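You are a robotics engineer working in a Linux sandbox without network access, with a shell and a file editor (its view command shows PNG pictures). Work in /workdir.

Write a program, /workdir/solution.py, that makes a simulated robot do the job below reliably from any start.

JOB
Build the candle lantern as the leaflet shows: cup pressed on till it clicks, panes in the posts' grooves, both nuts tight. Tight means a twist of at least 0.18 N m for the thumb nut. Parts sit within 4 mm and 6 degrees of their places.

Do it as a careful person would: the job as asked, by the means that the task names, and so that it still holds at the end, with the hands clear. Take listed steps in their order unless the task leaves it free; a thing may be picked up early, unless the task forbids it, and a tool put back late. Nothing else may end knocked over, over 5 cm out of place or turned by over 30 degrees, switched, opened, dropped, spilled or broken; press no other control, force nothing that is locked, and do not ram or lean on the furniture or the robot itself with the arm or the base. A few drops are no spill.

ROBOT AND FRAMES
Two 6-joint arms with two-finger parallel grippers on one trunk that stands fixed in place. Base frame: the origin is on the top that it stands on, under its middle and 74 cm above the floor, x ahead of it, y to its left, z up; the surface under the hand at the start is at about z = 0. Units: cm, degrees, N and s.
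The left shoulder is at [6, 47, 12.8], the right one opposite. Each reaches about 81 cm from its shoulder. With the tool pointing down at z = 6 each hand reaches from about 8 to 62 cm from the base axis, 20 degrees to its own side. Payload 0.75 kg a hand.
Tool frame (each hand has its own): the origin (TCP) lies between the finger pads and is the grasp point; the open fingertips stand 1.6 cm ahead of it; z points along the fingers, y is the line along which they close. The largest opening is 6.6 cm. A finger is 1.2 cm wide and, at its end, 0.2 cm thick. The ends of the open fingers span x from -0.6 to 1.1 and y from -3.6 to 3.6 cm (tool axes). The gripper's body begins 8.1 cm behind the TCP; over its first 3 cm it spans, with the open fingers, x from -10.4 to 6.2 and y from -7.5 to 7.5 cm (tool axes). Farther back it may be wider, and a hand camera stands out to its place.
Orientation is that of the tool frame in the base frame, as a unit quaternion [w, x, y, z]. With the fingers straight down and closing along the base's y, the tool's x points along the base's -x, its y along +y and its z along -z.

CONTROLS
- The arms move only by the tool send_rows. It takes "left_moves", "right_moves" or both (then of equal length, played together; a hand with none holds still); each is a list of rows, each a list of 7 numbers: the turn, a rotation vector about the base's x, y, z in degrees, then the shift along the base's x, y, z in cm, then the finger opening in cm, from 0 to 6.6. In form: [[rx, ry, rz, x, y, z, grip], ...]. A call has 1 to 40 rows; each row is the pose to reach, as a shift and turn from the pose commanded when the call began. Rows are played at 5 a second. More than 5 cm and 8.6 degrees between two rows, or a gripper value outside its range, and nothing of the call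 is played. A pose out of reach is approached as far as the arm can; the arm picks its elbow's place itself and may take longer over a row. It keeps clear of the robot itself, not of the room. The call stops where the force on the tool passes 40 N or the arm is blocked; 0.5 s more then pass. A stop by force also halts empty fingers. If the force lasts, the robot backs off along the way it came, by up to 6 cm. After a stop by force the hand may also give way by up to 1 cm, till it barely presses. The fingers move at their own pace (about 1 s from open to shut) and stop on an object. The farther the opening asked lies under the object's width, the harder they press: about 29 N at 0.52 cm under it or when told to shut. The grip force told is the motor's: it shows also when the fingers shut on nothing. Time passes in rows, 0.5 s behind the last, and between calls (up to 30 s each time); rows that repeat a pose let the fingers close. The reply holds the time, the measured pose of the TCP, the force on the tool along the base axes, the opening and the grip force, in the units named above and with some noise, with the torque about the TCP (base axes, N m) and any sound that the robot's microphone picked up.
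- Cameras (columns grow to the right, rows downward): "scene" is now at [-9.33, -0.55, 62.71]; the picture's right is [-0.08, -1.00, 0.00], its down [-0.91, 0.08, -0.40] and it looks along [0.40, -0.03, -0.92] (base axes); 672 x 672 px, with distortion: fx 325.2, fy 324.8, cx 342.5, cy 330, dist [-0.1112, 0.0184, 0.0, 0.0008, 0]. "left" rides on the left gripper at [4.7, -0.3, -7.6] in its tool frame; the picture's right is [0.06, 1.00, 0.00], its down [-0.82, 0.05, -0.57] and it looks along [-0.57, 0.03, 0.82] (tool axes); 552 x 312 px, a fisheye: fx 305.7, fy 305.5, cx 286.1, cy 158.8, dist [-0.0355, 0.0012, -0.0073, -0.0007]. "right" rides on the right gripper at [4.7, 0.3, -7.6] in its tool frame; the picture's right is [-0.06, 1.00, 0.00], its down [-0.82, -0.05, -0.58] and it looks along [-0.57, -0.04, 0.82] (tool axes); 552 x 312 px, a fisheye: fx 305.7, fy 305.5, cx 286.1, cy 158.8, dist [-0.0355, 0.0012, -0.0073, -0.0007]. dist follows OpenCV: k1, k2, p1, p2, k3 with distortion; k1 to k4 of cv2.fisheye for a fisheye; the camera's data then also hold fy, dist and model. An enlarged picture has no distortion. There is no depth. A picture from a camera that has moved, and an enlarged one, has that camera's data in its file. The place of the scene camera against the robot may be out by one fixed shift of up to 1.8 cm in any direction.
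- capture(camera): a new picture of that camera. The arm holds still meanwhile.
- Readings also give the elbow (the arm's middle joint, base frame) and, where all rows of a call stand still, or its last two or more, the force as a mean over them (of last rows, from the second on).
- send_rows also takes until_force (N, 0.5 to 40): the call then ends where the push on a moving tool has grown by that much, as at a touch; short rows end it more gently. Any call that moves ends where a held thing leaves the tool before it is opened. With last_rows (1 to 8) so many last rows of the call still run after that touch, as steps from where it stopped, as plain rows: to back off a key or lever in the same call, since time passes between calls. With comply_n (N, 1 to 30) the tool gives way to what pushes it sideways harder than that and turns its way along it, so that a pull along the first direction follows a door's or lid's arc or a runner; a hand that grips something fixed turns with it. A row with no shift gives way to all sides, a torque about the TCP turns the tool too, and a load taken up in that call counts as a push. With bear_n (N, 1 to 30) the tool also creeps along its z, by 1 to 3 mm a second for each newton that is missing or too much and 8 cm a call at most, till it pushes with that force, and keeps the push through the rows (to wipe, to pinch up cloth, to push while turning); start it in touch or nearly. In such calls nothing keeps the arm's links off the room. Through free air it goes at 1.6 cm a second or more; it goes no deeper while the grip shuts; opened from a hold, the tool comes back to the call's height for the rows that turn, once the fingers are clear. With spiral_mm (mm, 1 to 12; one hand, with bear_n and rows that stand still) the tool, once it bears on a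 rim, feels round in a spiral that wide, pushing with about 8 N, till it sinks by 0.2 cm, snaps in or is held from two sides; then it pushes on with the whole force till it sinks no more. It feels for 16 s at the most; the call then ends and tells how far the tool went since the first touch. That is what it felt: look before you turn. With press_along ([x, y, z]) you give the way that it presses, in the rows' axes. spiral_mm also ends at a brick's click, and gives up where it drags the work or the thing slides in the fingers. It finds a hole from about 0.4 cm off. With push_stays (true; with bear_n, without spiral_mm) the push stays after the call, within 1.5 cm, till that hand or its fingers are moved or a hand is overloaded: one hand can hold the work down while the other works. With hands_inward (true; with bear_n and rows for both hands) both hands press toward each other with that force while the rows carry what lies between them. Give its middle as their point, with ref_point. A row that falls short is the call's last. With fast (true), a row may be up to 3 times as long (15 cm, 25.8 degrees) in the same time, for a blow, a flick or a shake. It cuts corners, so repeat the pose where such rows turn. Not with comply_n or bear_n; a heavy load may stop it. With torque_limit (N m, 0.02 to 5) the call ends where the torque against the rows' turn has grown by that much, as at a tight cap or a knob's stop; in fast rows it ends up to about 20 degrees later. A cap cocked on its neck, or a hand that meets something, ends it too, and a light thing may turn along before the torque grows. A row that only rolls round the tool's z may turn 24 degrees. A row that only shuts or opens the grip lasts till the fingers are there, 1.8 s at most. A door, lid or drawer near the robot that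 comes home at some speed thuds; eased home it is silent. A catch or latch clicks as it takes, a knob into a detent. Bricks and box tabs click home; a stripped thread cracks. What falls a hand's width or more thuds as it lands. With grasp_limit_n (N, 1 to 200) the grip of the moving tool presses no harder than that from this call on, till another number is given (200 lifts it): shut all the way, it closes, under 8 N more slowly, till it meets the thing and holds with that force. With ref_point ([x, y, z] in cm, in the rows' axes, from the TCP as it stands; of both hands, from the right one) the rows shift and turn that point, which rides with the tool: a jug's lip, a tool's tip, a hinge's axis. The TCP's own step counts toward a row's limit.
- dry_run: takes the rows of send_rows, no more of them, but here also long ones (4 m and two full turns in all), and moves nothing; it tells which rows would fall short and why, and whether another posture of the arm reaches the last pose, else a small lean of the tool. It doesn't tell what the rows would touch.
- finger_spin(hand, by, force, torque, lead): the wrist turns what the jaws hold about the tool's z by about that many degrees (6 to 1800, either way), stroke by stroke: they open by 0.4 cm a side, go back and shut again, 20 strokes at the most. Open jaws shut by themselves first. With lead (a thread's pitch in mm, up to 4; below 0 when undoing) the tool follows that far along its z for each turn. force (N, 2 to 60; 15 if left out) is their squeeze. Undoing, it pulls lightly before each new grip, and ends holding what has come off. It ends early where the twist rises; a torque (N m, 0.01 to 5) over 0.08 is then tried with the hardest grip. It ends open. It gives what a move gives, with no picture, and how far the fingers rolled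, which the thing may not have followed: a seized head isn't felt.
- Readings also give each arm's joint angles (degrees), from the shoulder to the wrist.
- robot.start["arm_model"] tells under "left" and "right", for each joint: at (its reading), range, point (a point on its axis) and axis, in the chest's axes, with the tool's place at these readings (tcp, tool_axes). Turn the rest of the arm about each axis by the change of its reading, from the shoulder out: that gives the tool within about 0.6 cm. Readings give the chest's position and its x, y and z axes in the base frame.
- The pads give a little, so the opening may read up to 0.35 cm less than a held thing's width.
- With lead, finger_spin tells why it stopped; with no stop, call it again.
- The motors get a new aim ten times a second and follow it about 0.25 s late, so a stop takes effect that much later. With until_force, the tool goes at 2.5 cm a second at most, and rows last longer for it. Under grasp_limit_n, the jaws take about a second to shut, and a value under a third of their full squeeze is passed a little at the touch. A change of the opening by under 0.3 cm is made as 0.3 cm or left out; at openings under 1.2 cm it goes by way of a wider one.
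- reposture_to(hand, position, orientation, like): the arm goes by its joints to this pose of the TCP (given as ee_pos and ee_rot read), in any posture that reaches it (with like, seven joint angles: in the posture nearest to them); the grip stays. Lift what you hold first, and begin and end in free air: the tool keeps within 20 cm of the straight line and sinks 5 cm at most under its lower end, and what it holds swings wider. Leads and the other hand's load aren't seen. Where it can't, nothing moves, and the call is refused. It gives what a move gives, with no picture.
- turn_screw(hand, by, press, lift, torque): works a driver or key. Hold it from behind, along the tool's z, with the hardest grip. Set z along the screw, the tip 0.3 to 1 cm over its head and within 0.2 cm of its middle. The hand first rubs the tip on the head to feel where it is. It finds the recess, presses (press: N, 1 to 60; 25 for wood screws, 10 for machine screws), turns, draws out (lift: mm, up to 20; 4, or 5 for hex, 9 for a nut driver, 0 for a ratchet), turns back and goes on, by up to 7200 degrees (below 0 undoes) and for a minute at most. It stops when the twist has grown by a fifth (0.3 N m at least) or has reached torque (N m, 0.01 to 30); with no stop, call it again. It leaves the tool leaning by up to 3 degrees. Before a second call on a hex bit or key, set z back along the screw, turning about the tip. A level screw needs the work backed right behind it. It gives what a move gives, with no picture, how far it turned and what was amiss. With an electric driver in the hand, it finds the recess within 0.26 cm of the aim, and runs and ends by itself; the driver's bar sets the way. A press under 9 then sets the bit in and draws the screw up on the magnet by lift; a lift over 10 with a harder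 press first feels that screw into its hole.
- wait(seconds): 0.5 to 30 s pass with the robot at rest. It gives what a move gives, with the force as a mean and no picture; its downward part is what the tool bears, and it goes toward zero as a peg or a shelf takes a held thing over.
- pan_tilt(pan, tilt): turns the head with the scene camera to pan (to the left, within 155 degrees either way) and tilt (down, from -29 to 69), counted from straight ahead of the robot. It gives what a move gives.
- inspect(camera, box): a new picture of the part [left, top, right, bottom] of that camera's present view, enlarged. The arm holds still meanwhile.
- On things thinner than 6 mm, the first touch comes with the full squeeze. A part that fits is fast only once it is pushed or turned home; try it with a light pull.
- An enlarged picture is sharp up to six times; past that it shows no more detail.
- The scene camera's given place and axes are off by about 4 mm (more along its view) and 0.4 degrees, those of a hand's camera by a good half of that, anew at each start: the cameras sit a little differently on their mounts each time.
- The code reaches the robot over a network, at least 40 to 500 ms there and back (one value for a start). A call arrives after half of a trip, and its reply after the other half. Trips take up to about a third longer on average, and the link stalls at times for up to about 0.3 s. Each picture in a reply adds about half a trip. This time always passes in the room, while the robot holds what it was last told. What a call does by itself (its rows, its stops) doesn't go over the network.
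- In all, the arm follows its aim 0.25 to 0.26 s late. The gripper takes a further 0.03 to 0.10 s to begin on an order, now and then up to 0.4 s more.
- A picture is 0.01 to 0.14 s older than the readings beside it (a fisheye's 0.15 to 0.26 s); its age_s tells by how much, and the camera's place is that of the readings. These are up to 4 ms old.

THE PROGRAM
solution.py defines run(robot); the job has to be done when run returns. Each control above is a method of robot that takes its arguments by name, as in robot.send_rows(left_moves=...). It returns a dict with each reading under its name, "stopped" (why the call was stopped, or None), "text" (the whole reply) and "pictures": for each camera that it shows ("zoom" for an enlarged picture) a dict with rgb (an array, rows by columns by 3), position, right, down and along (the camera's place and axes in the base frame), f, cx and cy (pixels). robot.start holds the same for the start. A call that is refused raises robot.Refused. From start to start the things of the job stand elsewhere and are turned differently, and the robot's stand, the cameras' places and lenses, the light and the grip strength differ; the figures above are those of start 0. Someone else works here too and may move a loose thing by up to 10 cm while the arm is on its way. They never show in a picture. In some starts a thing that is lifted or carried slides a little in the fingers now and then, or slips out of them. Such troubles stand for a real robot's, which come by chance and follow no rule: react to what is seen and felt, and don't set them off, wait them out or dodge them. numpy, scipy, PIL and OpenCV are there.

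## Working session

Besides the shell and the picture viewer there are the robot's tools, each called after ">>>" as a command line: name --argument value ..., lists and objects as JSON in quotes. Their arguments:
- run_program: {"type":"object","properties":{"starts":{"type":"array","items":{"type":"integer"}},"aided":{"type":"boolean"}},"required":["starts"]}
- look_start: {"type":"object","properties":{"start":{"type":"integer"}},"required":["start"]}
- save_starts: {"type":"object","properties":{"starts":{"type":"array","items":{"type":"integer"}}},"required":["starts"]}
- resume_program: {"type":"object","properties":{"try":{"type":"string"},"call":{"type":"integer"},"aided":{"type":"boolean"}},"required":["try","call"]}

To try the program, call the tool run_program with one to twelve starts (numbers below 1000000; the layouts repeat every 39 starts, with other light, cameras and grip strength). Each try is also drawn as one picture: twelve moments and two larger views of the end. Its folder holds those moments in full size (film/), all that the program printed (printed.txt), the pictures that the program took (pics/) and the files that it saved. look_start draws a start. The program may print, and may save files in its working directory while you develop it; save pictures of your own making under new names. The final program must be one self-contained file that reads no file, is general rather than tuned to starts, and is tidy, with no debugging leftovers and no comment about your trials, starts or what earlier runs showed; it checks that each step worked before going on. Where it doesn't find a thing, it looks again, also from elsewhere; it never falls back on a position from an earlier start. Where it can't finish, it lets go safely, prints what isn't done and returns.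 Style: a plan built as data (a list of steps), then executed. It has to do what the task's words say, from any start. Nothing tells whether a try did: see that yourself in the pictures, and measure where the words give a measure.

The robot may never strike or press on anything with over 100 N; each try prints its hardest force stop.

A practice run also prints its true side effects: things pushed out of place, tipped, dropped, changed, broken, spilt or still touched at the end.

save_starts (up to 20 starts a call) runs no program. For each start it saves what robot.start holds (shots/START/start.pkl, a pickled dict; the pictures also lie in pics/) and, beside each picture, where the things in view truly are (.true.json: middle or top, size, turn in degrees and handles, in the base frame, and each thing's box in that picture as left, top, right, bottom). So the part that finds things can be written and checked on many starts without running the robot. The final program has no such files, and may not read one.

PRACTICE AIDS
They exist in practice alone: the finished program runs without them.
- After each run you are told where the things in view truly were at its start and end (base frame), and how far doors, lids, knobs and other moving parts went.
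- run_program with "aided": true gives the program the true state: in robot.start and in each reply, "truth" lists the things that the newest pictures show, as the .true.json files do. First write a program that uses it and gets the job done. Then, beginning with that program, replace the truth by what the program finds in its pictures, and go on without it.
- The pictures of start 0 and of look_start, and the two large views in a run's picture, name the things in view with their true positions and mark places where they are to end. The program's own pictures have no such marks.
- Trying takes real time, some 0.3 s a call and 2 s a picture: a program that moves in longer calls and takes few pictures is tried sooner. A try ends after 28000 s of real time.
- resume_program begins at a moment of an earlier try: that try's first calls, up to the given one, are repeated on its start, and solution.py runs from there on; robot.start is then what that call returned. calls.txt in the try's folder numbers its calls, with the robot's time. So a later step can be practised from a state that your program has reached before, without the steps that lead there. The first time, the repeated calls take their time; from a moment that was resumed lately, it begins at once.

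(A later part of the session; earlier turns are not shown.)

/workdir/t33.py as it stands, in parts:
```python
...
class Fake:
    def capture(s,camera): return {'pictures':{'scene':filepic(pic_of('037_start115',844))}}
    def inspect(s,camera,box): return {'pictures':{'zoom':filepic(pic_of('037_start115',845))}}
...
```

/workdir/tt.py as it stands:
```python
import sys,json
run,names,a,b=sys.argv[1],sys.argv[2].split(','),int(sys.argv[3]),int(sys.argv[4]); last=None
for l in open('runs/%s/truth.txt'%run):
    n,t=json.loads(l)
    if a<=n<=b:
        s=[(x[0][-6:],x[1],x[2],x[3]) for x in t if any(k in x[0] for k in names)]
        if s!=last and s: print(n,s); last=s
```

```bash
cd /workdir && python3 tt.py 072_start163 post 125 380 | cut -c1-250 | tail -22; sed -n '132,176p' runs/072_start163/log.txt | cut -c1-200
```

```text
128 [('r post', [47.5, 45.4, 8.5], -90.0, 0), ('r post', [47.5, 39.8, 8.5], 0.0, 0), ('r post', [47.5, 34.2, 8.5], -90.0, 0), ('r post', [47.5, 28.6, 8.5], 180.0, 0)]
142 [('r post', [47.5, 45.4, 8.5], -90.0, 0), ('r post', [47.5, 39.8, 8.5], 0.0, 0), ('r post', [33.1, 16.9, 16.1], 90.0, 1), ('r post', [47.5, 28.6, 8.5], 180.0, 0)]
145 [('r post', [47.5, 45.4, 8.5], -90.0, 0), ('r post', [47.5, 39.8, 8.5], 0.0, 0), ('r post', [44.5, 5.1, 11.7], 89.0, 1), ('r post', [47.5, 28.6, 8.5], 180.0, 0)]
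149 [('r post', [47.5, 45.4, 8.5], -90.0, 0), ('r post', [47.5, 39.8, 8.5], 0.0, 0), ('r post', [44.3, 5.4, 10.5], 90.0, 0), ('r post', [47.5, 28.6, 8.5], 180.0, 0)]
165 [('r post', [47.5, 45.4, 8.5], -90.0, 0), ('r post', [47.5, 39.8, 8.5], 0.0, 0), ('r post', [44.4, 5.1, 8.7], 90.0, 0), ('r post', [47.5, 28.6, 8.5], 180.0, 0)]
183 [('r post', [34.9, 4.8, 16.6], 1.0, 0), ('r post', [47.5, 39.8, 8.5], 0.0, 0), ('r post', [44.4, 5.1, 8.7], 90.0, 0), ('r post', [47.5, 28.6, 8.5], 180.0, 0)]
186 [('r post', [34.6, 5.2, 11.7], 0.0, 1), ('r post', [47.5, 39.8, 8.5], 0.0, 0), ('r post', [44.4, 5.1, 8.7], 90.0, 0), ('r post', [47.5, 28.6, 8.5], 180.0, 0)]
190 [('r post', [34.7, 5.3, 10.5], 1.0, 0), ('r post', [47.5, 39.8, 8.5], 0.0, 0), ('r post', [44.4, 5.1, 8.7], 90.0, 0), ('r post', [47.5, 28.6, 8.5], 180.0, 0)]
202 [('r post', [34.8, 5.1, 8.7], 0.0, 0), ('r post', [47.5, 39.8, 8.5], 0.0, 0), ('r post', [44.4, 5.1, 8.7], 90.0, 0), ('r post', [47.5, 28.6, 8.5], 180.0, 0)]
216 [('r post', [34.8, 5.1, 8.7], 0.0, 0), ('r post', [47.5, 39.8, 8.5], 0.0, 0), ('r post', [44.4, 5.1, 8.7], 90.0, 0), ('r post', [44.2, 14.7, 16.4], 180.0, 0)]
219 [('r post', [34.8, 5.1, 8.7], 0.0, 0), ('r post', [47.5, 39.8, 8.5], 0.0, 0), ('r post', [44.4, 5.1, 8.7], 90.0, 0), ('r post', [44.2, 14.8, 11.9], -180.0, 0)]
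224 [('r post', [34.8, 5.1, 8.7], 0.0, 0), ('r post', [47.5, 39.8, 8.5], 0.0, 0), ('r post', [44.4, 5.1, 8.7], 90.0, 0), ('r post', [44.5, 14.6, 10.7], -179.0, 1)]
235 [('r post', [34.8, 5.1, 8.7], 0.0, 0), ('r post', [47.5, 39.8, 8.5], 0.0, 0), ('r post', [44.4, 5.1, 8.7], 90.0, 0), ('r post', [44.4, 14.7, 8.7], -180.0, 0)]
250 [('r post', [34.8, 5.1, 8.7], 0.0, 0), ('r post', [34.6, 14.6, 16.6], -90.0, 2), ('r post', [44.4, 5.1, 8.7], 90.0, 0), ('r post', [44.4, 14.7, 8.7], -180.0, 0)]
253 [('r post', [34.8, 5.1, 8.7], 0.0, 0), ('r post', [34.6, 15.0, 11.7], -90.0, 0), ('r post', [44.4, 5.1, 8.7], 90.0, 0), ('r post', [44.4, 14.7, 8.7], -180.0, 0)]
258 [('r post', [34.8, 5.1, 8.7], 0.0, 0), ('r post', [34.9, 14.7, 10.5], -89.0, 0), ('r post', [44.4, 5.1, 8.7], 90.0, 0), ('r post', [44.4, 14.7, 8.7], -180.0, 0)]
271 [('r post', [34.8, 5.1, 8.7], 0.0, 0), ('r post', [34.8, 14.7, 8.7], -89.0, 0), ('r post', [44.4, 5.1, 8.7], 90.0, 0), ('r post', [44.4, 14.7, 8.7], -180.0, 0)]
354 [('r post', [12.6, -12.2, 3.3], 32.0, 90), ('r post', [16.0, 0.8, 8.7], -137.0, 0), ('r post', [15.8, -12.8, 8.7], 44.0, 0), ('r post', [22.7, -6.1, 8.7], 135.0, 0)]
379 [('r post', [12.6, -12.2, 3.3], 32.0, 90), ('r post', [15.9, 0.8, 8.7], -137.0, 0), ('r post', [15.8, -12.8, 8.7], 44.0, 0), ('r post', [22.7, -6.1, 8.7], 135.0, 0)]
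[236 352s] ===== put post 4 in  cpu 30 rss 217 01:51
[236 352s] WAY post 3 left 1.2
[238 357s] look l OK post 0.76/78 post r 0.93/36 | hand [ 0.    0.   -0.01  0.02  0.   -0.  ] | post [ 0.01  0.    0.01 -0.06 -0.1   0.08] | post rack [-0.01 -0.05  0.   -0.   -0.    0.03] 0.2s
[238 357s] grooves [32.61 28.9  25.13 28.85] 0.0801059594942459
[241 361s] look l OK post 0.80/107 post r 0.75/38 | hand [ 0.   -0.01 -0.02 -0.01  0.    0.01] | post [ 0.    0.02  0.01  0.15 -0.03  0.06] | post rack [-0.    0.01  0.   -0.   -0.   -0.01] 0.2s
[241 361s] grooves [48.72 42.9  36.88 42.69] 0.12880808014851433
[251 379s] INHAND post sunk 0.19 [ 0.    0.01  0.16  0.05 -0.52  0.09] 0.68
[254 382s] look l OK post 0.75/368 base 0.81/396 cup 0.73/170 candle 0.83/69 | hand [ 0.02  0.02  0.04  0.03 -0.   -0.01] | post [ 0.02 -0.   -0.05 -0.01  0.12 -0.13] | base [ 0.01 -0.    0.    0.    
[259 388s] look l OK post 0.74/369 base 0.81/394 cup 0.72/170 candle 0.85/66 | hand [-0.02 -0.   -0.01 -0.01 -0.   -0.  ] | post [ 0.   -0.   -0.   -0.01  0.04 -0.01] | base [0. 0. 0. 0. 0. 0.] 0.9s
[262 393s] entry 1.5 -0.03870835551539642 [-0.04 -0.    1.01 -0.03 -0.44 -0.  ]
[268 401s] seated 0.010171754590844295 [ 0.1  -0.05  0.01 -0.15 -0.44 -0.01]
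[272 406s] look l OK post 0.69/381 base 0.86/399 cup 0.73/193 candle 0.83/75 | hand [ 0.    0.01 -0.02  0.02  0.03 -0.01] | post [-0.07  0.04  0.04  0.2   0.42 -0.33] | base [-0. -0.  0.  0.  0.  0.] 
[272 406s] DONE post 3 [ 0.03 -0.    0.05  0.05 -0.03 -0.35]
[272 406s] ===== slide pane 1 in  cpu 35 rss 217 01:52
[272 406s] CARRY 2.7 [16. -6.] 45.0 -45 1.5 [(0, 35), (0, 35)] ['hood', 'strap']
[272 406s] SHIFT strap right 1.0 [ 25. -18.] [ 28. -26.]
[275 419s] look r OK strap 0.88/56 | hand [0.   0.01 0.04 0.02 0.02 0.01] | strap [-0.04 -0.02 -0.    0.   -0.   -0.03] 0.1s
[280 425s] look r OK strap 0.95/58 | hand [-0.01  0.01  0.04  0.03  0.04  0.01] | strap [ 0.01 -0.   -0.   -0.   -0.   -0.03] 0.1s
[288 436s] INHAND strap sunk -0.13 [ 0.18  0.07 -0.01 -1.18  2.42  1.64] 0.61
[300 454s] look r OK strap 0.95/55 | hand [ 0.02  0.    0.02 -0.02  0.01 -0.03] | strap [-0.2   0.02 -0.    0.   -0.    1.68] 0.1s
[300 454s] SHIFT hood right 1.0 [32. -7.] [ 32. -34.]
[302 459s] look r OK hood 0.85/161 | hand [ 0.    0.    0.02  0.1  -0.1   0.01] | hood [-0.03 -0.01 -0.   -0.    0.   -0.03] 0.1s
[305 463s] look r OK hood 0.84/205 | hand [-0.01  0.01  0.   -0.01 -0.04  0.01] | hood [ 0.03 -0.03 -0.    0.    0.   -0.05] 0.2s
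[315 479s] INHAND hood sunk 0.10 [ 0.1  -0.02  0.11  0.37  0.27 -0.2 ] 0.75
[328 498s] look r OK hood 0.81/186 | hand [-0.01  0.   -0.02 -0.14 -0.12  0.01] | hood [ 0.04 -0.01  0.    0.    0.   -0.08] 0.1s
[332 505s] look l OK base 0.84/342 cup 0.72/147 candle 0.84/90 post 0.77/447 | hand [ 0.03 -0.02 -0.03  0.06  0.03  0.01] | base [-0.    0.    0.    0.    0.    0.02] 1.0s
[335 511s] look r OK base 0.82/340 cup 0.72/165 candle 0.80/98 post 0.75/500 | hand [-0.05 -0.04  0.03 -0.11  0.08  0.1 ] | base [ 0.    0.    0.    0.    0.   -0.01] 0.9s
[337 511s] look l OK base 0.84/344 cup 0.72/149 candle 0.85/88 post 0.76/451 | hand [ 0.   -0.01  0.    0.02  0.02 -0.01] | base [-0.  0.  0.  0.  0.  0.] 0.9s
[343 519s] look r OK base 0.82/320 cup 0.72/164 candle 0.79/99 post 0.76/502 | hand [ 0.01  0.01  0.04  0.01 -0.02  0.01] | base [-0. -0.  0.  0.  0. -0.] 0.8s
[354 542s] look - OK base 0.83/268 cup 0.67/99 candle 0.73/50 post 0.82/264 | hand  | base [ 0.05 -0.02  0.   -0.   -0.   -0.67] 0.5s
[354 542s] WAY pane 2 right 3.5
[357 552s] look r OK pane 0.85/60 pane r 0.38/73 | hand [ 0.   -0.01 -0.02  0.03  0.02  0.  ] | pane [-0.    0.01  0.01 -0.73 -0.11  0.11] | pane rack [ 0.03 -0.03  0.   -0.   -0.    0.03] 0.2s
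[359 554s] look r OK pane 0.89/73 pane r 0.37/69 | hand [ 0.02 -0.   -0.02 -0.   -0.01  0.01] | pane [-0.   -0.    0.01  0.01 -0.13  0.04] | pane rack [-0.01 -0.    0.   -0.   -0.   -0.01] 0.2s
[368 572s] INHAND pane sunk 0.05 [ 0.14  0.03 -0.05 -0.22  0.51  0.33] 0.84
[371 574s] look r OK pane 0.81/170 base 0.80/339 cup 0.67/111 candle 0.76/64 | hand [ 0.06  0.01  0.04 -0.1  -0.03 -0.01] | pane [-0.01  0.03 -0.07  0.01 -0.11  0.01] | base [-0.01 -0.01  0.    0.   -
[374 577s] look r OK pane 0.82/168 base 0.81/348 cup 0.70/108 candle 0.77/66 | hand [-0.02  0.01  0.02 -0.03  0.01 -0.04] | pane [ 0.    0.   -0.01  0.15  0.11 -0.02] | base [ 0. -0. -0.  0. -0.  0.] 
[376 581s] entry 14.5 0.0045921524140624115 [-0.16  0.01 14.05 -0.12  0.12  0.27]
[380 583s] look r OK pane 0.81/164 base 0.77/359 cup 0.66/120 candle 0.77/70 | hand [ 0.01 -0.   -0.   -0.01 -0.01 -0.  ] | pane [ 0.   -0.   -0.    0.06  0.    0.04] | base [-0.    0.    0.    0.   -
[384 590s] entry 13.0 0.5251057568728594 [-0.17 -0.01 13.08  0.67  0.04  0.24]
[391 597s] look r OK pane 0.81/160 base 0.82/359 cup 0.66/116 candle 0.77/70 | hand [-0.   -0.01  0.   -0.04  0.02 -0.01] | pane [-0.    0.    0.   -0.09 -0.06  0.  ] | base [-0.   -0.   -0.    0.   -
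[393 601s] entry 13.0 -0.02451414508148453 [-0.04 -0.14 12.53 -0.15  0.17  0.08]
[395 601s] swung 0.04 0.78 [-0.   -0.    0.02  0.03 -0.12 -0.07]
[417 632s] seated 0.05350976945960151 [ 0.14  0.08  0.05  0.21 -0.37  0.  ]
[421 636s] look r OK pane 0.90/132 base 0.79/362 cup 0.67/150 candle 0.78/87 | hand [ 0.01  0.02  0.   -0.03  0.01 -0.02] | pane [-0.11 -0.1   0.04 -0.21  0.31  0.27] | base [ 0.01  0.    0.    0.   -
[421 636s] DONE pane 2 [ 0.01 -0.01  0.1   0.   -0.05  0.28]
```

```bash
cd /workdir && awk '$1>=338 && $1<=356' runs/072_start163/raw.txt | cut -c1-230; cp runs/072_start163/ov/0354.jpg o.jpg; python3 - <<'EOF'
import cv2,numpy as np
a=cv2.imread('runs/072_start163/ov/0343.jpg'); b=cv2.imread('runs/072_start163/ov/0354.jpg')
cv2.imwrite('o.jpg',np.hstack([a[:,:672],b]))
EOF
```

```text
338 514.9 send_rows 7 l [39.72, 18.75, 17.58] 3.0 0.1 [-6.9, 4.8, -1.4] [0.2, 0.14, -0.02] 3.0 1798854874
339 516.3 send_rows 4 l [39.82, 18.5, 17.86] 3.0 0.0 [-6.5, 6.6, -4.9] [-0.17, -0.18, 0.05] 3.0 1798854875
340 517.7 send_rows 4 l [39.73, 18.58, 17.99] 3.0 0.0 [8.4, -6.9, 2.2] [0.27, 0.15, 0.0] 3.0 1798854876
341 519.0 send_rows 4 l [39.64, 18.53, 17.68] 3.0 0.1 [2.3, -2.5, 4.3] [0.2, 0.14, -0.01] 3.0 1798854877
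344 522.0 send_rows 7 r [40.1, 0.85, 17.34] 2.95 0.0 [-7.6, -9.7, -1.5] [-0.18, 0.2, 0.02] 3.0 1798854881
345 523.3 send_rows 4 r [39.72, 1.36, 17.35] 2.95 0.1 [-6.4, -11.0, -3.1] [0.21, -0.04, -0.02] 3.0 1798854883
346 524.7 send_rows 4 l [39.62, 18.6, 17.54] 0.55 32.8 [-0.2, -1.9, -0.2] [0.06, -0.15, 0.0] 0.0 r [39.79, 1.33, 17.37] 0.55 32.5 [-3.0, -5.9, 0.7] [0.16, -0.07, 0.03] 0.0 1798854886
347 526.7 send_rows 7 l [39.48, 18.64, 18.43] 0.55 33.1 [2.2, -1.1, -9.2] [-0.25, -0.11, 0.02] 0.0 r [39.42, 1.45, 18.42] 0.55 33.0 [-1.1, -2.2, -8.0] [0.31, -0.11, -0.07] 0.0 1798854895
348 533.1 send_rows 29 l [24.34, 3.0, 18.99] 0.55 32.8 [-3.5, 8.0, -4.8] [0.26, 0.13, 0.01] 0.0 r [13.78, -10.65, 19.22] 0.55 32.9 [2.1, 10.0, -4.2] [0.21, -0.12, -0.03] 0.0 1798854920
349 535.1 send_rows 7 l [21.97, 0.18, 18.98] 0.55 33.3 [-3.6, 11.1, -7.3] [-0.18, -0.01, -0.01] 0.0 r [9.96, -12.25, 18.76] 0.55 32.5 [1.2, 9.6, -2.9] [0.26, 0.08, -0.02] 0.0 1798854930
350 537.3 send_rows 8 l [22.24, 0.23, 17.78] 0.55 33.1 [0.8, -0.4, 3.1] [0.24, 0.03, -0.06] 0.0 r [9.81, -11.76, 17.39] 0.55 32.4 [0.7, 0.4, 4.6] [-0.3, -0.02, -0.06] 0.0 1798854940
351 538.6 send_rows 4 l [22.14, 0.15, 17.68] 0.55 32.9 [-0.9, 3.0, 0.8] [-0.14, -0.17, 0.03] 0.0 r [9.85, -12.03, 17.39] 0.55 32.7 [1.0, 10.3, -2.0] [0.22, 0.08, -0.01] 0.0 1798854946
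352 540.0 send_rows 4 l [22.11, 0.12, 17.71] 3.05 0.0 [-1.4, 1.8, -2.5] [0.16, 0.0, 0.04] 3.0 r [9.84, -12.07, 17.4] 3.05 0.0 [0.1, -1.7, -2.0] [0.05, -0.09, 0.03] 3.0 1798854948
353 542.4 send_rows 9 l [21.01, 3.14, 22.72] 3.05 0.1 [3.1, -11.2, 1.4] [-0.24, -0.06, -0.01] 3.0 r [9.26, -15.17, 22.21] 3.05 0.0 [1.0, 1.2, -5.7] [0.29, 0.04, 0.03] 3.0 1798854950
355 548.0 send_rows 21 l [27.54, 46.58, 38.63] 3.05 0.0 [-1.0, -0.6, -7.2] [-0.03, -0.28, 0.01] 3.0 1798854956
356 552.2 send_rows 18 r [45.8, -24.41, 18.82] 1.25 0.0 [-10.8, -5.6, -5.0] [0.08, -0.27, 0.02] 1.25 1798854959
```

View /workdir/o.jpg

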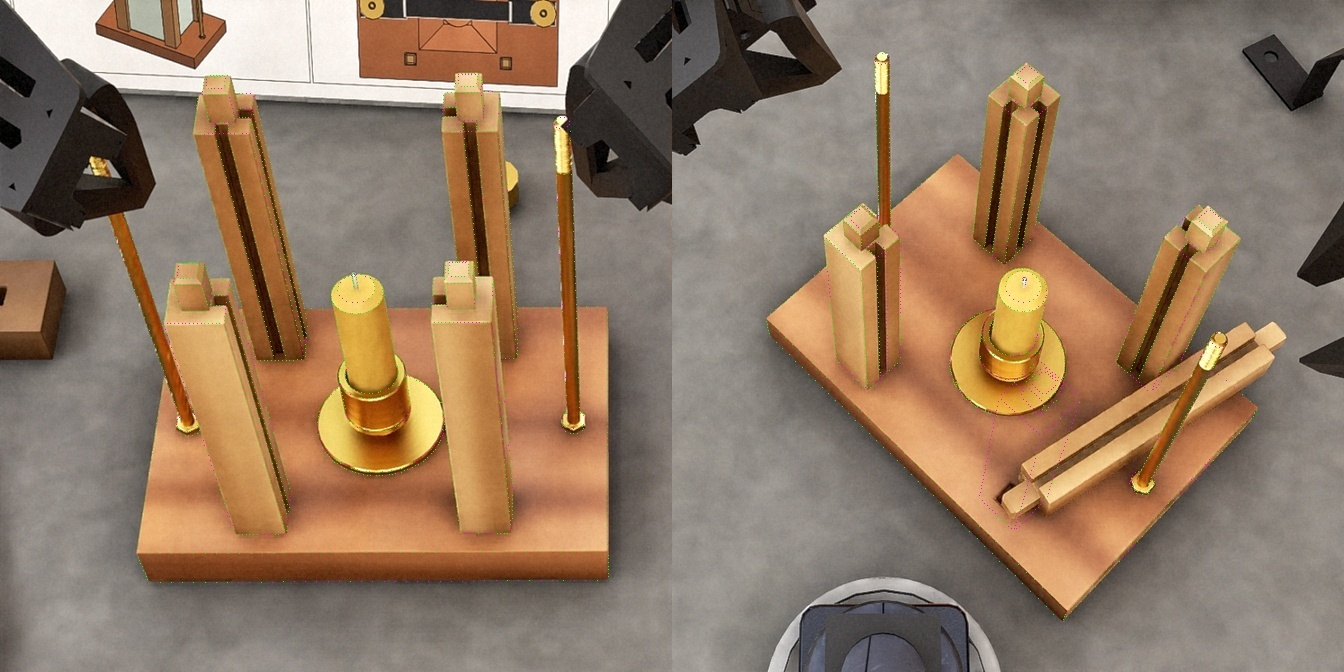

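```bash
cd /workdir && cat > solution.py <<'EOF'
def run(robot):
    r=robot.capture(camera="scene"); robot.capture(camera="right")
    print([(t['centre'],t['yaw'],t['tilt']) for t in r['truth'] if 'post' in t['name'] or 'base' in t['name']])
    print([l for l in robot.start['text'].split('\n') if 'heard' in l])
EOF
grep -c heard runs/072_start163/log.txt; grep heard runs/072_start163/log.txt | cut -c1-120
```

```text
1
[76 125s] EXTRA ['heard: snap'] ["left joints allow a turn about the tool's z of", 'heard']
```

>>> resume_program --try "072_start163" --call 349 --aided true

```text
start 163: the program ran to its end; ended at 535 s after 2 calls; force stops 0; side effects: lantern base is still touched; picture: runs/075_start163/film.png
truly, at the start (base frame, cm): lantern base middle [39.5, 10.0, 9.5], turned -90.0 degrees; beeswax candle middle [28.2, 3.4, 3.5], turned 130.0 degrees; corner post middle [47.5, 45.4, 8.5], turned -90.0 degrees; glass pane middle [45.5, -9.4, 7.0], turned 0.0 degrees; corner post middle [47.5, 39.8, 8.5], turned 0.0 degrees; glass pane middle [45.5, -14.4, 7.0], turned 0.0 degrees; corner post middle [47.5, 34.2, 8.5], turned -90.0 degrees; glass pane middle [45.5, -19.6, 7.0], turned 0.0 degrees; corner post middle [47.5, 28.6, 8.5], turned 180.0 degrees; glass pane middle [45.5, -24.4, 7.0], turned 0.0 degrees; top frame middle [31.4, 37.2, 0.8], turned 106.0 degrees; copper hood middle [31.4, -6.8, 2.8], turned 27.0 degrees; strap handle middle [24.5, -17.7, 3.8], turned -18.0 degrees; candle cup middle [24.5, 20.3, 1.7], turned -65.0 degrees; thumb nut middle [55.3, 5.6, 0.8], turned -42.0 degrees; thumb nut middle [41.9, -37.6, 0.8], turned 64.0 degrees
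truly, at the end (base frame, cm): lantern base middle [15.9, -6.2, 10.9], turned -134.0 degrees; beeswax candle middle [15.9, -6.3, 8.5], turned 87.0 degrees; corner post middle [9.1, -6.3, 10.0], turned -45.0 degrees; glass pane middle [45.5, -9.4, 7.0], turned 0.0 degrees; corner post middle [15.8, 0.6, 10.0], turned -135.0 degrees; glass pane middle [45.5, -14.4, 7.0], turned 0.0 degrees; corner post middle [16.0, -13.0, 10.1], turned 48.0 degrees; glass pane middle [45.5, -19.6, 7.0], turned 0.0 degrees; corner post middle [22.7, -6.0, 10.0], turned 136.0 degrees; glass pane middle [45.5, -24.4, 7.0], turned 0.0 degrees; top frame middle [31.4, 37.2, 0.8], turned 106.0 degrees; copper hood middle [31.8, -33.8, 2.8], turned -63.0 degrees; candle cup middle [15.9, -6.2, 5.3], turned -78.0 degrees; thumb nut middle [55.3, 5.6, 0.8], turned -42.0 degrees; thumb nut middle [41.9, -37.6, 0.8], turned 64.0 degrees
[([15.9, -6.2, 10.9], -134.0, 0), ([9.1, -6.3, 10.0], -45.0, 0), ([15.8, 0.6, 10.0], -135.0, 0), ([16.0, -12.9, 10.1], 48.0, 0), ([22.7, -6.0, 10.0], 136.0, 0)]
[]
```

```bash
cd /workdir && cat > solution.py <<'EOF'
def run(robot):
    r=robot.inspect(camera="scene",box=[260,300,480,520]); robot.capture(camera="right")
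    print([(t['centre'],t['yaw'],t['tilt']) for t in r['truth'] if 'post' in t['name'] or 'base' in t['name']])
EOF
```

```text
(no output)
```

>>> resume_program --try "072_start163" --call 351 --aided true

```text
start 163: the program ran to its end; ended at 539 s after 2 calls; force stops 0; side effects: lantern base is still touched; picture: runs/076_start163/film.png
truly, at the start (base frame, cm): lantern base middle [39.5, 10.0, 9.5], turned -90.0 degrees; beeswax candle middle [28.2, 3.4, 3.5], turned 130.0 degrees; corner post middle [47.5, 45.4, 8.5], turned -90.0 degrees; glass pane middle [45.5, -9.4, 7.0], turned 0.0 degrees; corner post middle [47.5, 39.8, 8.5], turned 0.0 degrees; glass pane middle [45.5, -14.4, 7.0], turned 0.0 degrees; corner post middle [47.5, 34.2, 8.5], turned -90.0 degrees; glass pane middle [45.5, -19.6, 7.0], turned 0.0 degrees; corner post middle [47.5, 28.6, 8.5], turned 180.0 degrees; glass pane middle [45.5, -24.4, 7.0], turned 0.0 degrees; top frame middle [31.4, 37.2, 0.8], turned 106.0 degrees; copper hood middle [31.4, -6.8, 2.8], turned 27.0 degrees; strap handle middle [24.5, -17.7, 3.8], turned -18.0 degrees; candle cup middle [24.5, 20.3, 1.7], turned -65.0 degrees; thumb nut middle [55.3, 5.6, 0.8], turned -42.0 degrees; thumb nut middle [41.9, -37.6, 0.8], turned 64.0 degrees
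truly, at the end (base frame, cm): lantern base middle [15.9, -6.0, 9.5], turned -136.0 degrees; beeswax candle middle [15.9, -6.1, 7.1], turned 86.0 degrees; corner post middle [12.6, -12.2, 3.3], turned 32.0 degrees; glass pane middle [45.5, -9.4, 7.0], turned 0.0 degrees; corner post middle [16.0, 0.8, 8.7], turned -137.0 degrees; glass pane middle [45.5, -14.4, 7.0], turned 0.0 degrees; corner post middle [15.8, -12.8, 8.7], turned 44.0 degrees; glass pane middle [45.5, -19.6, 7.0], turned 0.0 degrees; corner post middle [22.7, -6.1, 8.7], turned 135.0 degrees; glass pane middle [45.5, -24.4, 7.0], turned 0.0 degrees; top frame middle [31.4, 37.2, 0.8], turned 106.0 degrees; copper hood middle [31.8, -33.8, 2.8], turned -63.0 degrees; strap handle middle [27.7, -25.9, 3.8], turned 28.0 degrees; candle cup middle [15.9, -6.0, 3.9], turned -80.0 degrees; thumb nut middle [55.3, 5.6, 0.8], turned -42.0 degrees; thumb nut middle [41.9, -37.6, 0.8], turned 64.0 degrees
[([15.9, -6.0, 9.5], -136.0, 0), ([12.6, -12.2, 3.3], 32.0, 90), ([16.0, 0.8, 8.7], -137.0, 0), ([15.8, -12.8, 8.7], 44.0, 0), ([22.7, -6.1, 8.7], 135.0, 0)]
```

```bash
cd /workdir && python3 tt.py 063_start142 hood 700 1000 | cut -c1-200 | tail -8; python3 - <<'EOF'
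import glob,json,numpy as np
for r in sorted(glob.glob('runs/072_*')+glob.glob('runs/063_*')+glob.glob('runs/058_*')):
    L=[l.strip() for l in open(r+'/printed.txt') if 'not where it was' in l]
    if L: print(r[5:],L[:2])
EOF
```

```text
767 [('r hood', [16.0, -6.0, 18.8], -135.0, 0)]
781 [('r hood', [16.0, -5.9, 18.8], -136.0, 0)]
803 [('r hood', [15.9, -5.9, 18.8], -136.0, 0)]
809 [('r hood', [16.0, -5.9, 18.8], -136.0, 0)]
831 [('r hood', [15.9, -4.2, 19.6], -157.0, 0)]
869 [('r hood', [15.9, -4.1, 19.6], -157.0, 0)]
889 [('r hood', [16.0, -4.1, 19.6], -157.0, 0)]
902 [('r hood', [16.1, -3.8, 19.6], -158.0, 0)]
058_start102 ['put the hood in: the hood is not where it was']
058_start105 ['put the top frame on: the frame is not where it was']
058_start108 ['slide pane 1 in: the nut is not where it was']
058_start113 ['slide pane 1 in: the hood is not where it was']
063_start140 ['set nut 2 on its rod: the nut is not where it was']
063_start142 ['press the cup on: the cup is not where it was']
063_start143 ['put the hood in: the hood is not where it was']
063_start145 ['slide pane 3 in: the pane is not where it was', 'slide pane 3 in: the pane is not where it was']
063_start147 ['slide pane 1 in: the nut is not where it was']
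063_start148 ['slide pane 1 in: the pane is not where it was', 'slide pane 1 in: the pane is not where it was']
063_start151 ['slide pane 3 in: the pane is not where it was', 'slide pane 3 in: the pane is not where it was']
072_start154 ['slide pane 1 in: the hood is not where it was']
```

```bash
cd /workdir && cat src/l_fallen.py; grep -n "does not reach" -B6 runs/072_start160/log.txt | cut -c1-200 | head -50
```

```text
# ---------------------------------------------------------------- righting a fallen part

class Righter:
    """A fallen part is gripped aslant and put down slanting the other way: upright, or first on its side elsewhere."""

    def __init__(self, shop, part, arm):
        self.shop, self.part, self.arm, self.kind = shop, part, arm, part.kind
        self.space = shop.space(arm, [part, *shop.rig.bodies()], opening=part.kind.opening)

    @cached_property
    def spots(self):
        return list(islice(self.shop.free_spots(self.part, self.arm), 0, 240, 20))

    @classmethod
    def best_way(cls, shop, part):
        """The part's pose, with the end up that is to be its top, and the best way to right it or None."""
        sides = sorted(set(part.kind.leans) - {0, 180}, key=lambda lean: abs(lean - lean_of(part.pose)))
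        righters, best = [cls(shop, part, arm) for arm in shop.arms], (6.0, part.pose, None)
        for leans in ([0], *[[side, 0] for side in sides[:1]]):
            for righter, flip in product(righters, part.kind.flips):
                way = cheapest(islice(righter.ways(part.pose @ flip, leans), 40 // len(leans)**2))
                if way and (way.cost + 6 * (len(leans) - 1) < best[0] or not best[2]):
                    best = way.cost + 6 * (len(leans) - 1), part.pose @ flip, way
            if best[0] < 6:
                break
        return best[1:]

    def cost(self, tool):
        return self.shop.grip_cost(self.space, self.kind, tool, 3.5) if tool[2, 2] < -0.4 else np.inf

    def grips(self, frame, lean):
        """The grips on the part at a pose that suit a turn to a lean, each with its cost, the cheapest first."""
        tilts = [side * ((lean_of(frame) + lean) / 2 + more) for more in (0, 12, -12) for side in (1, -1)]
        tools = [frame @ grip for tilt in tilts for grip in self.kind.grips(tilt, lying=True)]
        level = min(abs(tool[2, 1]) for tool in tools) + 0.05
        tools = [shifted(tool, rise * Z) for tool in tools if abs(tool[2, 1]) < level for rise in (0, 0.35, 0.7)]
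        usual = apply(frame, self.kind.points[0])
        grips = [(self.cost(tool) + 1 + tool[2, 2] + min(1, length(apply(tool, self.kind.point) - usual) / 2),
                  inv(frame) @ tool) for tool in tools]
        return sorted((item for item in grips if item[0] < np.inf), key=lambda item: item[0])

    def goals(self, grip, lean):
        """Poses of the part at a lean: on the table, or in the empty slots of its rack."""
        rack = self.part.rack
        if rack and not lean:
            filled = [other.local for other in self.shop.parts() if other.parent is rack]
            return [rack.pose @ slot @ flat(0, 0, turn) for _, slot in rack.kind.stock
                    if all(length((slot - other)[:2, 3]) > 2 for other in filled)
                    for turn in range(0, 360, 180 if self.kind is GLASS else 90)]
        axes = min((rot(side * lean * grip[:3, 1]) for side in (1, -1)), key=lambda axes: axes[2] @ grip[:3, 2])
        goals = (flat(*spot[:2, 3], yaw) @ self.kind.resting(axes) for spot in self.spots for yaw in range(0, 360, 45))
        return (goal for goal in goals if self.space.distance(self.kind.shape, goal) > 2)

    def best_slot(self, grip):
        return min(self.goals(grip, 0), key=lambda goal: self.cost(goal @ grip))

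    def ways(self, frame, leans):
        """Ways to take the part from a pose to the first of some leans, from where it can go on to the others."""
        for taking, grip in self.grips(frame, leans[0]):
            for goal in self.goals(grip, leans[0]):
                cost = taking + self.cost(goal @ grip)
                if cost < np.inf and (not leans[1:] or any(
                        way.cost < 6 for flip in self.kind.flips for way in islice(self.ways(goal @ flip, leans[1:]), 4))):
                    yield Way(cost, self.part, self.arm, grip, goal)
66-[43 84s]    map pane (45.26 -19.42 0.50 y0.0 l0.0)
67-[43 84s]    map pane (45.26 -14.42 0.50 y0.0 l0.0)
68-[43 84s]    map pane (45.25 -9.42 0.50 y0.0 l0.0)
69-[43 84s] WAY cup left 3.0
70-[47 97s] look l OK cup 0.82/138 | hand [ 0.   -0.02  0.07  0.05  0.02 -0.  ] | cup [-0.02  0.02 -0.   -0.   -0.   -0.  ] 0.1s
71-[50 100s] look l OK cup 0.79/151 | hand [ 0.    0.    0.01  0.01  0.07 -0.  ] | cup [ 0.   -0.01 -0.   -0.   -0.    0.  ] 0.1s
72:[51 102s] PRINT press the cup on: the left hand does not reach
--
79-[55 113s] still cup 0.74 1.0 [ 0.04 -0.04]
80-[55 113s] still candle 0.86 1.0 [0.04 0.04]
81-[55 113s] still nut 0.95 1.0 [-0.01 -0.02]
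82-[55 113s] still nut 0.93 1.0 [-0.  0.]
83-[55 113s] WAY cup left 4.1
84-[58 123s] look l OK cup 0.83/119 | hand [ 0.   -0.01  0.02  0.07 -0.03  0.  ] | cup [-0.01  0.01 -0.   -0.    0.    0.  ] 0.1s
85:[62 130s] PRINT press the cup on: the left hand does not reach
--
92-[65 138s] still cup 0.73 1.0 [ 0.05 -0.04]
93-[65 138s] still candle 0.85 1.0 [0.04 0.04]
94-[65 138s] still nut 0.96 1.0 [-0.01 -0.02]
95-[65 138s] still nut 0.93 1.0 [-0.  0.]
96-[65 138s] WAY cup left 5.1
97-[68 148s] look l OK cup 0.85/118 | hand [ 0.   -0.    0.03  0.07  0.01  0.  ] | cup [ 0.02 -0.01 -0.   -0.   -0.   -0.  ] 0.1s
98:[68 148s] PRINT press the cup on: the left hand does not reach
--
106-[71 156s] still candle 0.85 1.0 [0.03 0.04]
107-[71 156s] still nut 0.96 1.0 [-0.01 -0.02]
108-[71 156s] still nut 0.93 1.0 [-0.  0.]
109-[71 156s] WAY cup left 6.1
110-[74 166s] look l OK cup 0.83/115 | hand [ 0.   -0.    0.03  0.05  0.01 -0.  ] | cup [-0.05 -0.   -0.   -0.   -0.    0.  ] 0.1s
111-[77 170s] look l OK cup 0.80/153 | hand [-0.    0.   -0.04 -0.03 -0.    0.  ] | cup [ 0.01  0.    0.    0.    0.   -0.  ] 0.1s
112:[86 183s] PRINT press the cup on: the left hand does not reach
```

```bash
cd /workdir && cat src/e_kin.py; awk '$1>=44 && $1<=90' runs/072_start160/raw.txt | cut -c1-110 | grep -E "^(4[89]|5[0-2]|6[0-3]|8[3-7]) "; sed -n '112,135p' runs/072_start160/log.txt | grep -v still | cut -c1-160
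```

```text
# ---------------------------------------------------------------- an arm's geometry

def quaternion_pose(place, quaternion):
    return pose(place, Rotation.from_quat(np.roll(quaternion, -1)).as_matrix())


class Linkage:
    """Waist, shoulder, elbow, forearm roll, wrist and tool roll, with the errors of their readings."""

    STRETCH = 59.0  # farthest that the wrist is taken from the shoulder
    STIFFNESS = np.array([0.75, 4.6, 4.0, 0.17, 0.65, 0.17])  # N m for each degree that an aim leads its joint
    DRIFT = np.r_[[0.06] * 3, [0.15] * 3]  # what the model of the errors leaves unexplained

    def __init__(self, start, side):
        model, used = start["arm_model"][side], [0, 1, 3, 4, 5, 6]
        points = np.array(model["point"]) + start["chest position"]
        mirror = np.sign(model["axis"][0][2])
        self.signs = np.array([mirror, 1, 1, mirror, 1, mirror])
        self.used = used
        self.limits = np.array(model["range"])[used]
        self.shoulder = points[1]
        upper = points[3] - points[1]
        self.lengths = length(np.array([upper, points[5] - points[3], model["tcp"] - np.array(model["point"][5])]))
        outward = np.cross(model["axis"][1], Z)
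        self.bend = np.degrees(np.arctan2(upper @ outward, upper[2])) - model["at"][1]
        # errors: six joint zeros, four sags, the shoulder's pose, the tool's pose, the drift
        self.errors = np.zeros(28)
        self.doubt = np.diag(np.r_[1.0, 1.0, 1.0, 2.5, 2.5, 3.5, [0.6] * 4, 1.0, 1.0, 0.2, [0.5] * 3,
                                   [0.06] * 3, [0.4] * 3, self.DRIFT]**2)
        self.last_look, self.middle = None, (None, None)

    def chain(self, joints):
        """The tool's pose, and a point on each joint's axis and that axis."""
        waist = rot(joints[0] * Z)
        elbow = self.shoulder + waist @ rot((joints[1] + self.bend) * Y)[:, 2] * self.lengths[0]
        forearm = waist @ rot((joints[1] + joints[2]) * Y)
        wrist = elbow + forearm[:, 2] * self.lengths[1]
        rolled = forearm @ rot(joints[3] * Z)
        tool = rolled @ rot(joints[4] * Y) @ rot(joints[5] * Z)
        points = np.array([self.shoulder, self.shoulder, elbow, wrist, wrist, wrist])
        axes = np.array([Z, waist[:, 1], waist[:, 1], forearm[:, 2], rolled[:, 1], tool[:, 2]])
        return pose(wrist + tool[:, 2] * self.lengths[2], tool), points, axes

    def told(self, joints):
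        """The pose that the robot reports at these joint angles."""
        return self.chain(joints)[0]

    def limb_poses(self, joints):
        """Poses of the upper arm and the forearm, with z along them."""
        _, points, axes = self.chain(joints)
        ways = unit(np.diff(points[1:4], axis=0))
        return [pose(point, np.c_[np.cross(axes[1], way), axes[1], way]) for point, way in zip(points[1:3], ways)]

    def rows_for(self, start, end, stride):
        """How many rows the way between two postures takes."""
        steps = [self.jacobian(joints) @ (end - start) for joints in (start, (start + end) / 2, end)]
        return int(max(max(length(step[:3]), length(step[3:]) / 2) for step in steps) / stride) + 1

    def jacobian(self, joints):
        tool, points, axes = self.chain(joints)
        return np.vstack([np.radians(np.cross(axes, tool[:3, 3] - points)).T, axes.T])

    def give(self, joints, force):
        """How far the aims must lead the joints for the tool to push with a force."""
        return force @ np.degrees(self.jacobian(joints)[:3]) / 100 / self.STIFFNESS

    def real(self, joints, errors=None):
        """Where the tool really is at these joint angles."""
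        errors = self.errors if errors is None else errors
        load = np.degrees(self.jacobian(joints)[2]) / 50
        tool = self.told(joints + errors[:6] + load * np.r_[0, errors[6:10], 0])
        stand = pose(self.shoulder)
        return moved(moved(stand, errors[10:16]) @ inv(stand) @ tool @ moved(np.eye(4), errors[16:22]), errors[22:])

    def sensitivity(self, joints):
        now = self.real(joints)
        return np.array([offset(self.real(joints, self.errors + 0.01 * step), now) for step in np.eye(28)]).T * 100

    def expect(self, joints):
        """Get ready for a look from these joint angles; gives the covariance of the tool's pose."""
        travel = 99.0 if self.last_look is None else length(joints - self.last_look)
        keep = np.r_[np.ones(22), np.full(6, 0.9 * np.exp(-travel / 15))]
        self.errors *= keep
        self.doubt = self.doubt * np.outer(keep, keep) + np.diag(np.r_[np.zeros(22), self.DRIFT**2] * (1 - keep**2))
        self.last_look = joints
        rows = self.sensitivity(joints)
        return rows @ self.doubt @ rows.T

    def learn(self, joints, seen, doubt):
        """Take in the tool's pose, and its covariance, as a look has corrected them."""
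        rows = self.sensitivity(joints)
        before = rows @ self.doubt @ rows.T
        gain = self.doubt @ rows.T @ np.linalg.inv(before)
        self.doubt = self.doubt - gain @ (before - doubt) @ gain.T
        for _ in range(2):
            self.errors = self.errors + gain @ offset(seen, self.real(joints))

    def joints_told(self, goal, stretch=None):
        """Joint angles at which the robot reports this pose, or None where it is out of reach."""
        wrist = goal[:3, 3] - goal[:3, 2] * self.lengths[2] - self.shoulder
        span, (upper, fore, _) = length(wrist), self.lengths
        if not 8 < span < (stretch or upper + fore):
            return None
        waist = np.degrees(np.arctan2(wrist[1], wrist[0]))
        slope = np.degrees(np.arctan2(length(wrist[:2]), wrist[2]))
        first = slope - np.degrees(np.arccos((upper**2 + span**2 - fore**2) / (2 * upper * span))) - self.bend
        second = slope + np.degrees(np.arccos((fore**2 + span**2 - upper**2) / (2 * fore * span)))
        rest = (rot(waist * Z) @ rot(second * Y)).T @ goal[:3, :3]
        wrist_angles = np.degrees([np.arctan2(rest[1, 2], rest[0, 2]), np.arccos(np.clip(rest[2, 2], -1, 1)),
                                   np.arctan2(rest[2, 1], -rest[2, 0])])
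        return np.r_[waist, first, second - first, wrist_angles]

    def allowed(self, joints, spare=4.0):
        return (joints is not None and np.all(joints > self.limits[:, 0] + spare)
                and np.all(joints < self.limits[:, 1] - spare) and abs(joints[3]) < 110 and joints[4] > 12)

    def solve(self, goal, stretch=STRETCH):
        """Joint angles that really put the tool at goal, or None."""
        joints = self.joints_told(goal)
        for _ in range(3):
            if joints is None:
                return None
            told = goal @ inv(self.real(joints)) @ self.told(joints)
            joints = self.joints_told(told)
        if joints is None or self.joints_told(told, stretch) is None:
            return None
        return joints if self.allowed(joints) else None

    def stretch(self, points):
        """How far the wrist is from the shoulder when the fingers point straight down at points near the middle."""
        key = self.errors.tobytes()
        if key != self.middle[0]:
            joints = np.array([-75 * np.sign(self.shoulder[1]), 45, 30, 0, 105, 0])
            real = self.real(joints)
            self.middle = key, self.chain(joints)[1][3] - real[:3, 3] + (real[:3, 2] + Z) * self.lengths[2]
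        return length(points + self.middle[1] - self.shoulder)

    def sharpen(self, joints, reported):
        """Joint angles near the given ones that agree with a reported pose."""
        scale = np.r_[[1 / 0.007] * 3, [1 / 0.04] * 3]
        rows = np.vstack([self.jacobian(joints) * scale[:, None], np.eye(6) / 0.1])
        gaps = np.r_[offset(reported, self.told(joints)) * scale, np.zeros(6)]
        return joints + np.linalg.lstsq(rows, gaps, rcond=None)[0]

    def read(self, reply, side):
        joints = np.array(reply[side + "_joint angles"])[self.used] * self.signs
        return self.sharpen(joints, quaternion_pose(reply[side + "_ee_pos"], reply[side + "_ee_rot"]))
48 99.1 send_rows 5 l [31.89, -8.87, 5.84] 4.8 0.0 [0.6, -1.6, 3.4] [0.21, -0.01, -0.02] 4.82 1798854274
49 100.5 send_rows 4 l [31.92, -8.81, 5.45] 4.8 0.0 [6.2, -14.8, 0.6] [0.22, 0.04, -0.01] 4.82 1798854275
51 102.5 send_rows 5 l [32.01, -8.98, 3.27] 4.8 0.1 [-6.9, 14.9, 0.4] [0.16, 0.19, 0.0] 4.82 1798854278
52 104.0 send_rows 4 l [32.03, -8.96, 3.51] 5.79 0.2 [-5.2, 11.7, -2.6] [-0.15, -0.17, 0.0] 5.8 1798854280
60 126.8 send_rows 4 l [31.95, -8.95, 5.78] 4.8 0.0 [4.0, -8.6, 0.1] [0.22, 0.01, -0.04] 4.82 1798854302
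61 128.3 send_rows 4 l [31.94, -8.75, 4.85] 4.8 0.1 [10.3, -21.8, -1.0] [0.17, 0.13, -0.03] 4.82 1798854303
62 129.8 send_rows 4 l [31.76, -8.65, 4.95] 4.8 0.1 [5.2, -10.0, -2.1] [-0.02, 0.06, -0.03] 4.82 1798854305
63 131.2 send_rows 4 l [31.72, -8.72, 4.92] 5.79 0.0 [7.2, -15.8, 0.0] [0.16, 0.18, 0.02] 5.8 1798854306
83 179.0 send_rows 4 l [31.94, -9.16, 2.03] 4.8 0.0 [10.2, -19.6, -1.1] [0.19, 0.14, -0.03] 4.82 1798854352
84 180.4 send_rows 4 l [31.99, -9.26, 3.01] 4.8 0.0 [-6.6, 16.7, -0.3] [-0.24, -0.04, 0.01] 4.82 1798854353
85 181.9 send_rows 4 l [31.99, -9.31, 2.68] 4.8 0.1 [5.2, -10.5, -0.4] [0.1, 0.07, 0.02] 4.82 1798854354
86 183.3 send_rows 4 l [32.02, -9.2, 2.57] 2.82 33.2 [-5.0, 11.4, 0.5] [-0.15, -0.19, -0.01] 0.0 1798854356
87 185.3 send_rows 7 l [32.01, -9.24, 4.36] 2.82 32.4 [-0.8, 1.7, -5.9] [-0.16, -0.15, -0.03] 0.0 1798854358
[86 183s] PRINT press the cup on: the left hand does not reach
[92 195s] INHAND cup sunk -0.32 [-0.11 -0.04 -0.14  0.87 -0.69  0.84] 0.64
[95 200s] look l OK cup 0.66/261 base 0.84/500 | hand [-0.01  0.05 -0.05 -0.1   0.31 -0.01] | cup [ 0.    0.02  0.05 -0.44 -0.21 -0.01] | base [ 0.01  0.02  0. 
[99 204s] look l OK cup 0.65/260 base 0.84/469 | hand [ 0.   -0.02 -0.01 -0.03  0.11 -0.01] | cup [-0.    0.    0.01  0.07  0.01 -0.  ] | base [ 0.   -0.    0. 
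[102 210s] entry 0.7 0.0014748051375961246 [-0.01 -0.01  0.25  0.09  0.02 -0.21]
[105 214s] seated 0.23116927955595 [ 0.04 -0.06  0.23  0.07 -0.06 -0.21]
[106 216s] press 8 [-1.5  2.6 11.7] [-0.01 -0.02 -0.08] [ 0.08  0.07  0.01 -0.26 -0.08 -0.03]
[107 217s] EXTRA ['heard: snap'] ["left joints allow a turn about the tool's z of", 'heard']
[107 217s] press 13 [ 3.7 -5.4 18.7] [ 0.01  0.06 -0.19] [ 0.28 -0.    0.35 -0.56 -0.37  0.34]
[112 223s] look l OK cup 0.72/272 base 0.84/523 | hand [-0.   -0.01 -0.02  0.01 -0.07 -0.01] | cup [ 0.01 -0.04 -0.01 -0.58  0.82  0.05] | base [ 0.04 -0.04  0.
[112 223s] DONE cup [ 0.01 -0.04 -0.01 -0.58  0.82  0.05]
[112 223s] ===== put the candle in  cpu 22 rss 213 01:47
[112 223s] WAY candle left 0.8
[114 228s] look l OK candle 0.68/45 | hand [-0.01  0.01 -0.04 -0.01 -0.03  0.  ] | candle [-0.02 -0.12  0.    0.    0.    0.  ] 0.1s
[118 233s] look l OK candle 0.67/66 | hand [-0.01  0.01 -0.08  0.   -0.07  0.01] | candle [0.02 0.02 0.   0.   0.   0.  ] 0.1s
```

```bash
cd /workdir && grep -n "missed the hood" -B5 -A12 runs/072_start156/log.txt | grep -v "still" | cut -c1-200; grep -n "no room to grip" -B6 -A22 runs/072_start160/log.txt | grep -v still | cut -c1-170
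```

```text
239-[619 930s] EXTRA ["right hand out of reach, approached as far as the arm can: row 1 (row 1: the arm would meet the robot's body; short by 0.3 cm and 1.0 degrees)"] ['right hand out of reach, appro
240-[620 931s] EXTRA ["right hand out of reach, approached as far as the arm can: row 2 (row 2: the arm would meet the robot's body; short by 0.6 cm and 1.0 degrees)"] ['right hand out of reach, appro
241-[621 932s] EXTRA ["right hand out of reach, approached as far as the arm can: row 2 (row 2: the arm would meet the robot's body; short by 0.9 cm and 1.0 degrees)"] ['right hand out of reach, appro
242-[622 933s] EXTRA ["right hand out of reach, approached as far as the arm can: row 2 (row 2: the arm would meet the robot's body; short by 1.2 cm and 1.0 degrees)"] ['right hand out of reach, appro
243-[623 934s] EXTRA ["right hand out of reach, approached as far as the arm can: row 2 (row 2: the arm would meet the robot's body; short by 1.4 cm and 2.0 degrees)"] ['right hand out of reach, appro
244:[624 936s] PRINT put the hood in: the fingers missed the hood
252-[631 949s] hood 0 1.0 0.48 [  7.77 -32.28] 2.0
253-[631 949s] hood 0 1.0 0.87 [  7.72 -32.33] -11.0
254-[632 949s]    close hood 0 0.85 [  7.72 -32.29]
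255-[632 949s] hood 120 0.95 0.51 [  7.43 -29.69] -32.0
256-[632 949s] hood 120 0.95 0.42 [  5.69 -31.09] 109.0
264-[579 951s] DONE pane 2 [-0.08  0.04  0.18  0.16  0.36  0.05]
265-[579 951s] ===== put the top frame on  cpu 86 rss 230 02:07
266-[579 951s] WAY top frame left 1.1
267-[582 962s] look l OK frame 0.93/192 | hand [ 0.    0.   -0.02 -0.08  0.06  0.  ] | frame [-0.08 -0.05  0.    0.   -0.   -0.06] 0.1s
268-[586 967s] look l OK frame 0.93/212 | hand [-0.   -0.01  0.01 -0.02  0.03 -0.01] | frame [ 0.02  0.02 -0.    0.   -0.    0.07] 0.1s
269-[594 980s] INHAND frame sunk -0.04 [ -0.12  -0.02   0.02   0.64 -16.75  -0.11] 0.69
270:[594 980s] PRINT put the top frame on: there is no room to grip the frame anew
278-[600 988s] INHAND frame sunk 0.02 [-0.03  0.04 -0.   -0.71 -1.14 -0.09] 0.75
279-[603 996s] INHAND frame sunk -0.01 [-0.01  0.02 -0.01  0.23  0.25  0.17] 0.85
280-[617 1020s] INHAND frame sunk 0.00 [ -0.14   0.01   0.    -0.03 -16.46   0.24] 0.68
281-[620 1028s] INHAND frame sunk -0.09 [-0.02  0.03 -0.08  0.19 -0.55  0.03] 0.81
282-[635 1053s] INHAND frame sunk 0.00 [ -0.14   0.01   0.     0.01 -16.21   0.23] 0.65
283-[638 1063s] INHAND frame sunk -0.09 [-0.03  0.02 -0.09  0.15 -0.44 -0.01] 0.8
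284-[652 1087s] look l OK frame 0.71/242 base 0.77/147 cup 0.56/33 candle 0.55/18 | hand [-0.01  0.06 -0.07  0.15 -0.08 -0.05] | frame [ 0.06  0.06  0.06 -4.92  4.76  0.7
285-[656 1092s] look l OK frame 0.82/241 base 0.76/116 cup 0.69/27 candle 0.64/17 | hand [-0.02 -0.    0.    0.01 -0.12 -0.06] | frame [-0.01 -0.01  0.01 -0.49  0.33  0.0
286-[659 1098s] entry 3.8000000000000007 -0.33447982341543536 [-0.05  0.15  3.02  0.11  0.16 -0.16]
287-[664 1102s] look l OK frame 0.85/244 base 0.78/110 cup 0.64/25 candle 0.65/28 | hand [ 0.01  0.   -0.02  0.09 -0.07 -0.04] | frame [-0.   -0.01 -0.01  0.69 -0.81 -0.1
288-[670 1118s] entry 1.5 -0.0706666746740332 [-0.07  0.17  0.98  0.65  0.43 -0.05]
289-[676 1127s] seated -0.013683976899477535 [ 0.    0.07 -0.01 -0.15 -0.03 -0.22]
290-[680 1130s] look l OK frame 0.85/303 base 0.75/117 cup 0.71/19 candle 0.58/36 | hand [ 0.01  0.01 -0.01  0.02 -0.04  0.02] | frame [ 0.05 -0.14 -0.01 -0.01 -0.09  0.1
291-[680 1130s] DONE top frame [ 0.05 -0.07 -0.03 -0.15 -0.13 -0.12]
292-[680 1130s] ===== put the hood in  cpu 99 rss 230 02:12
```

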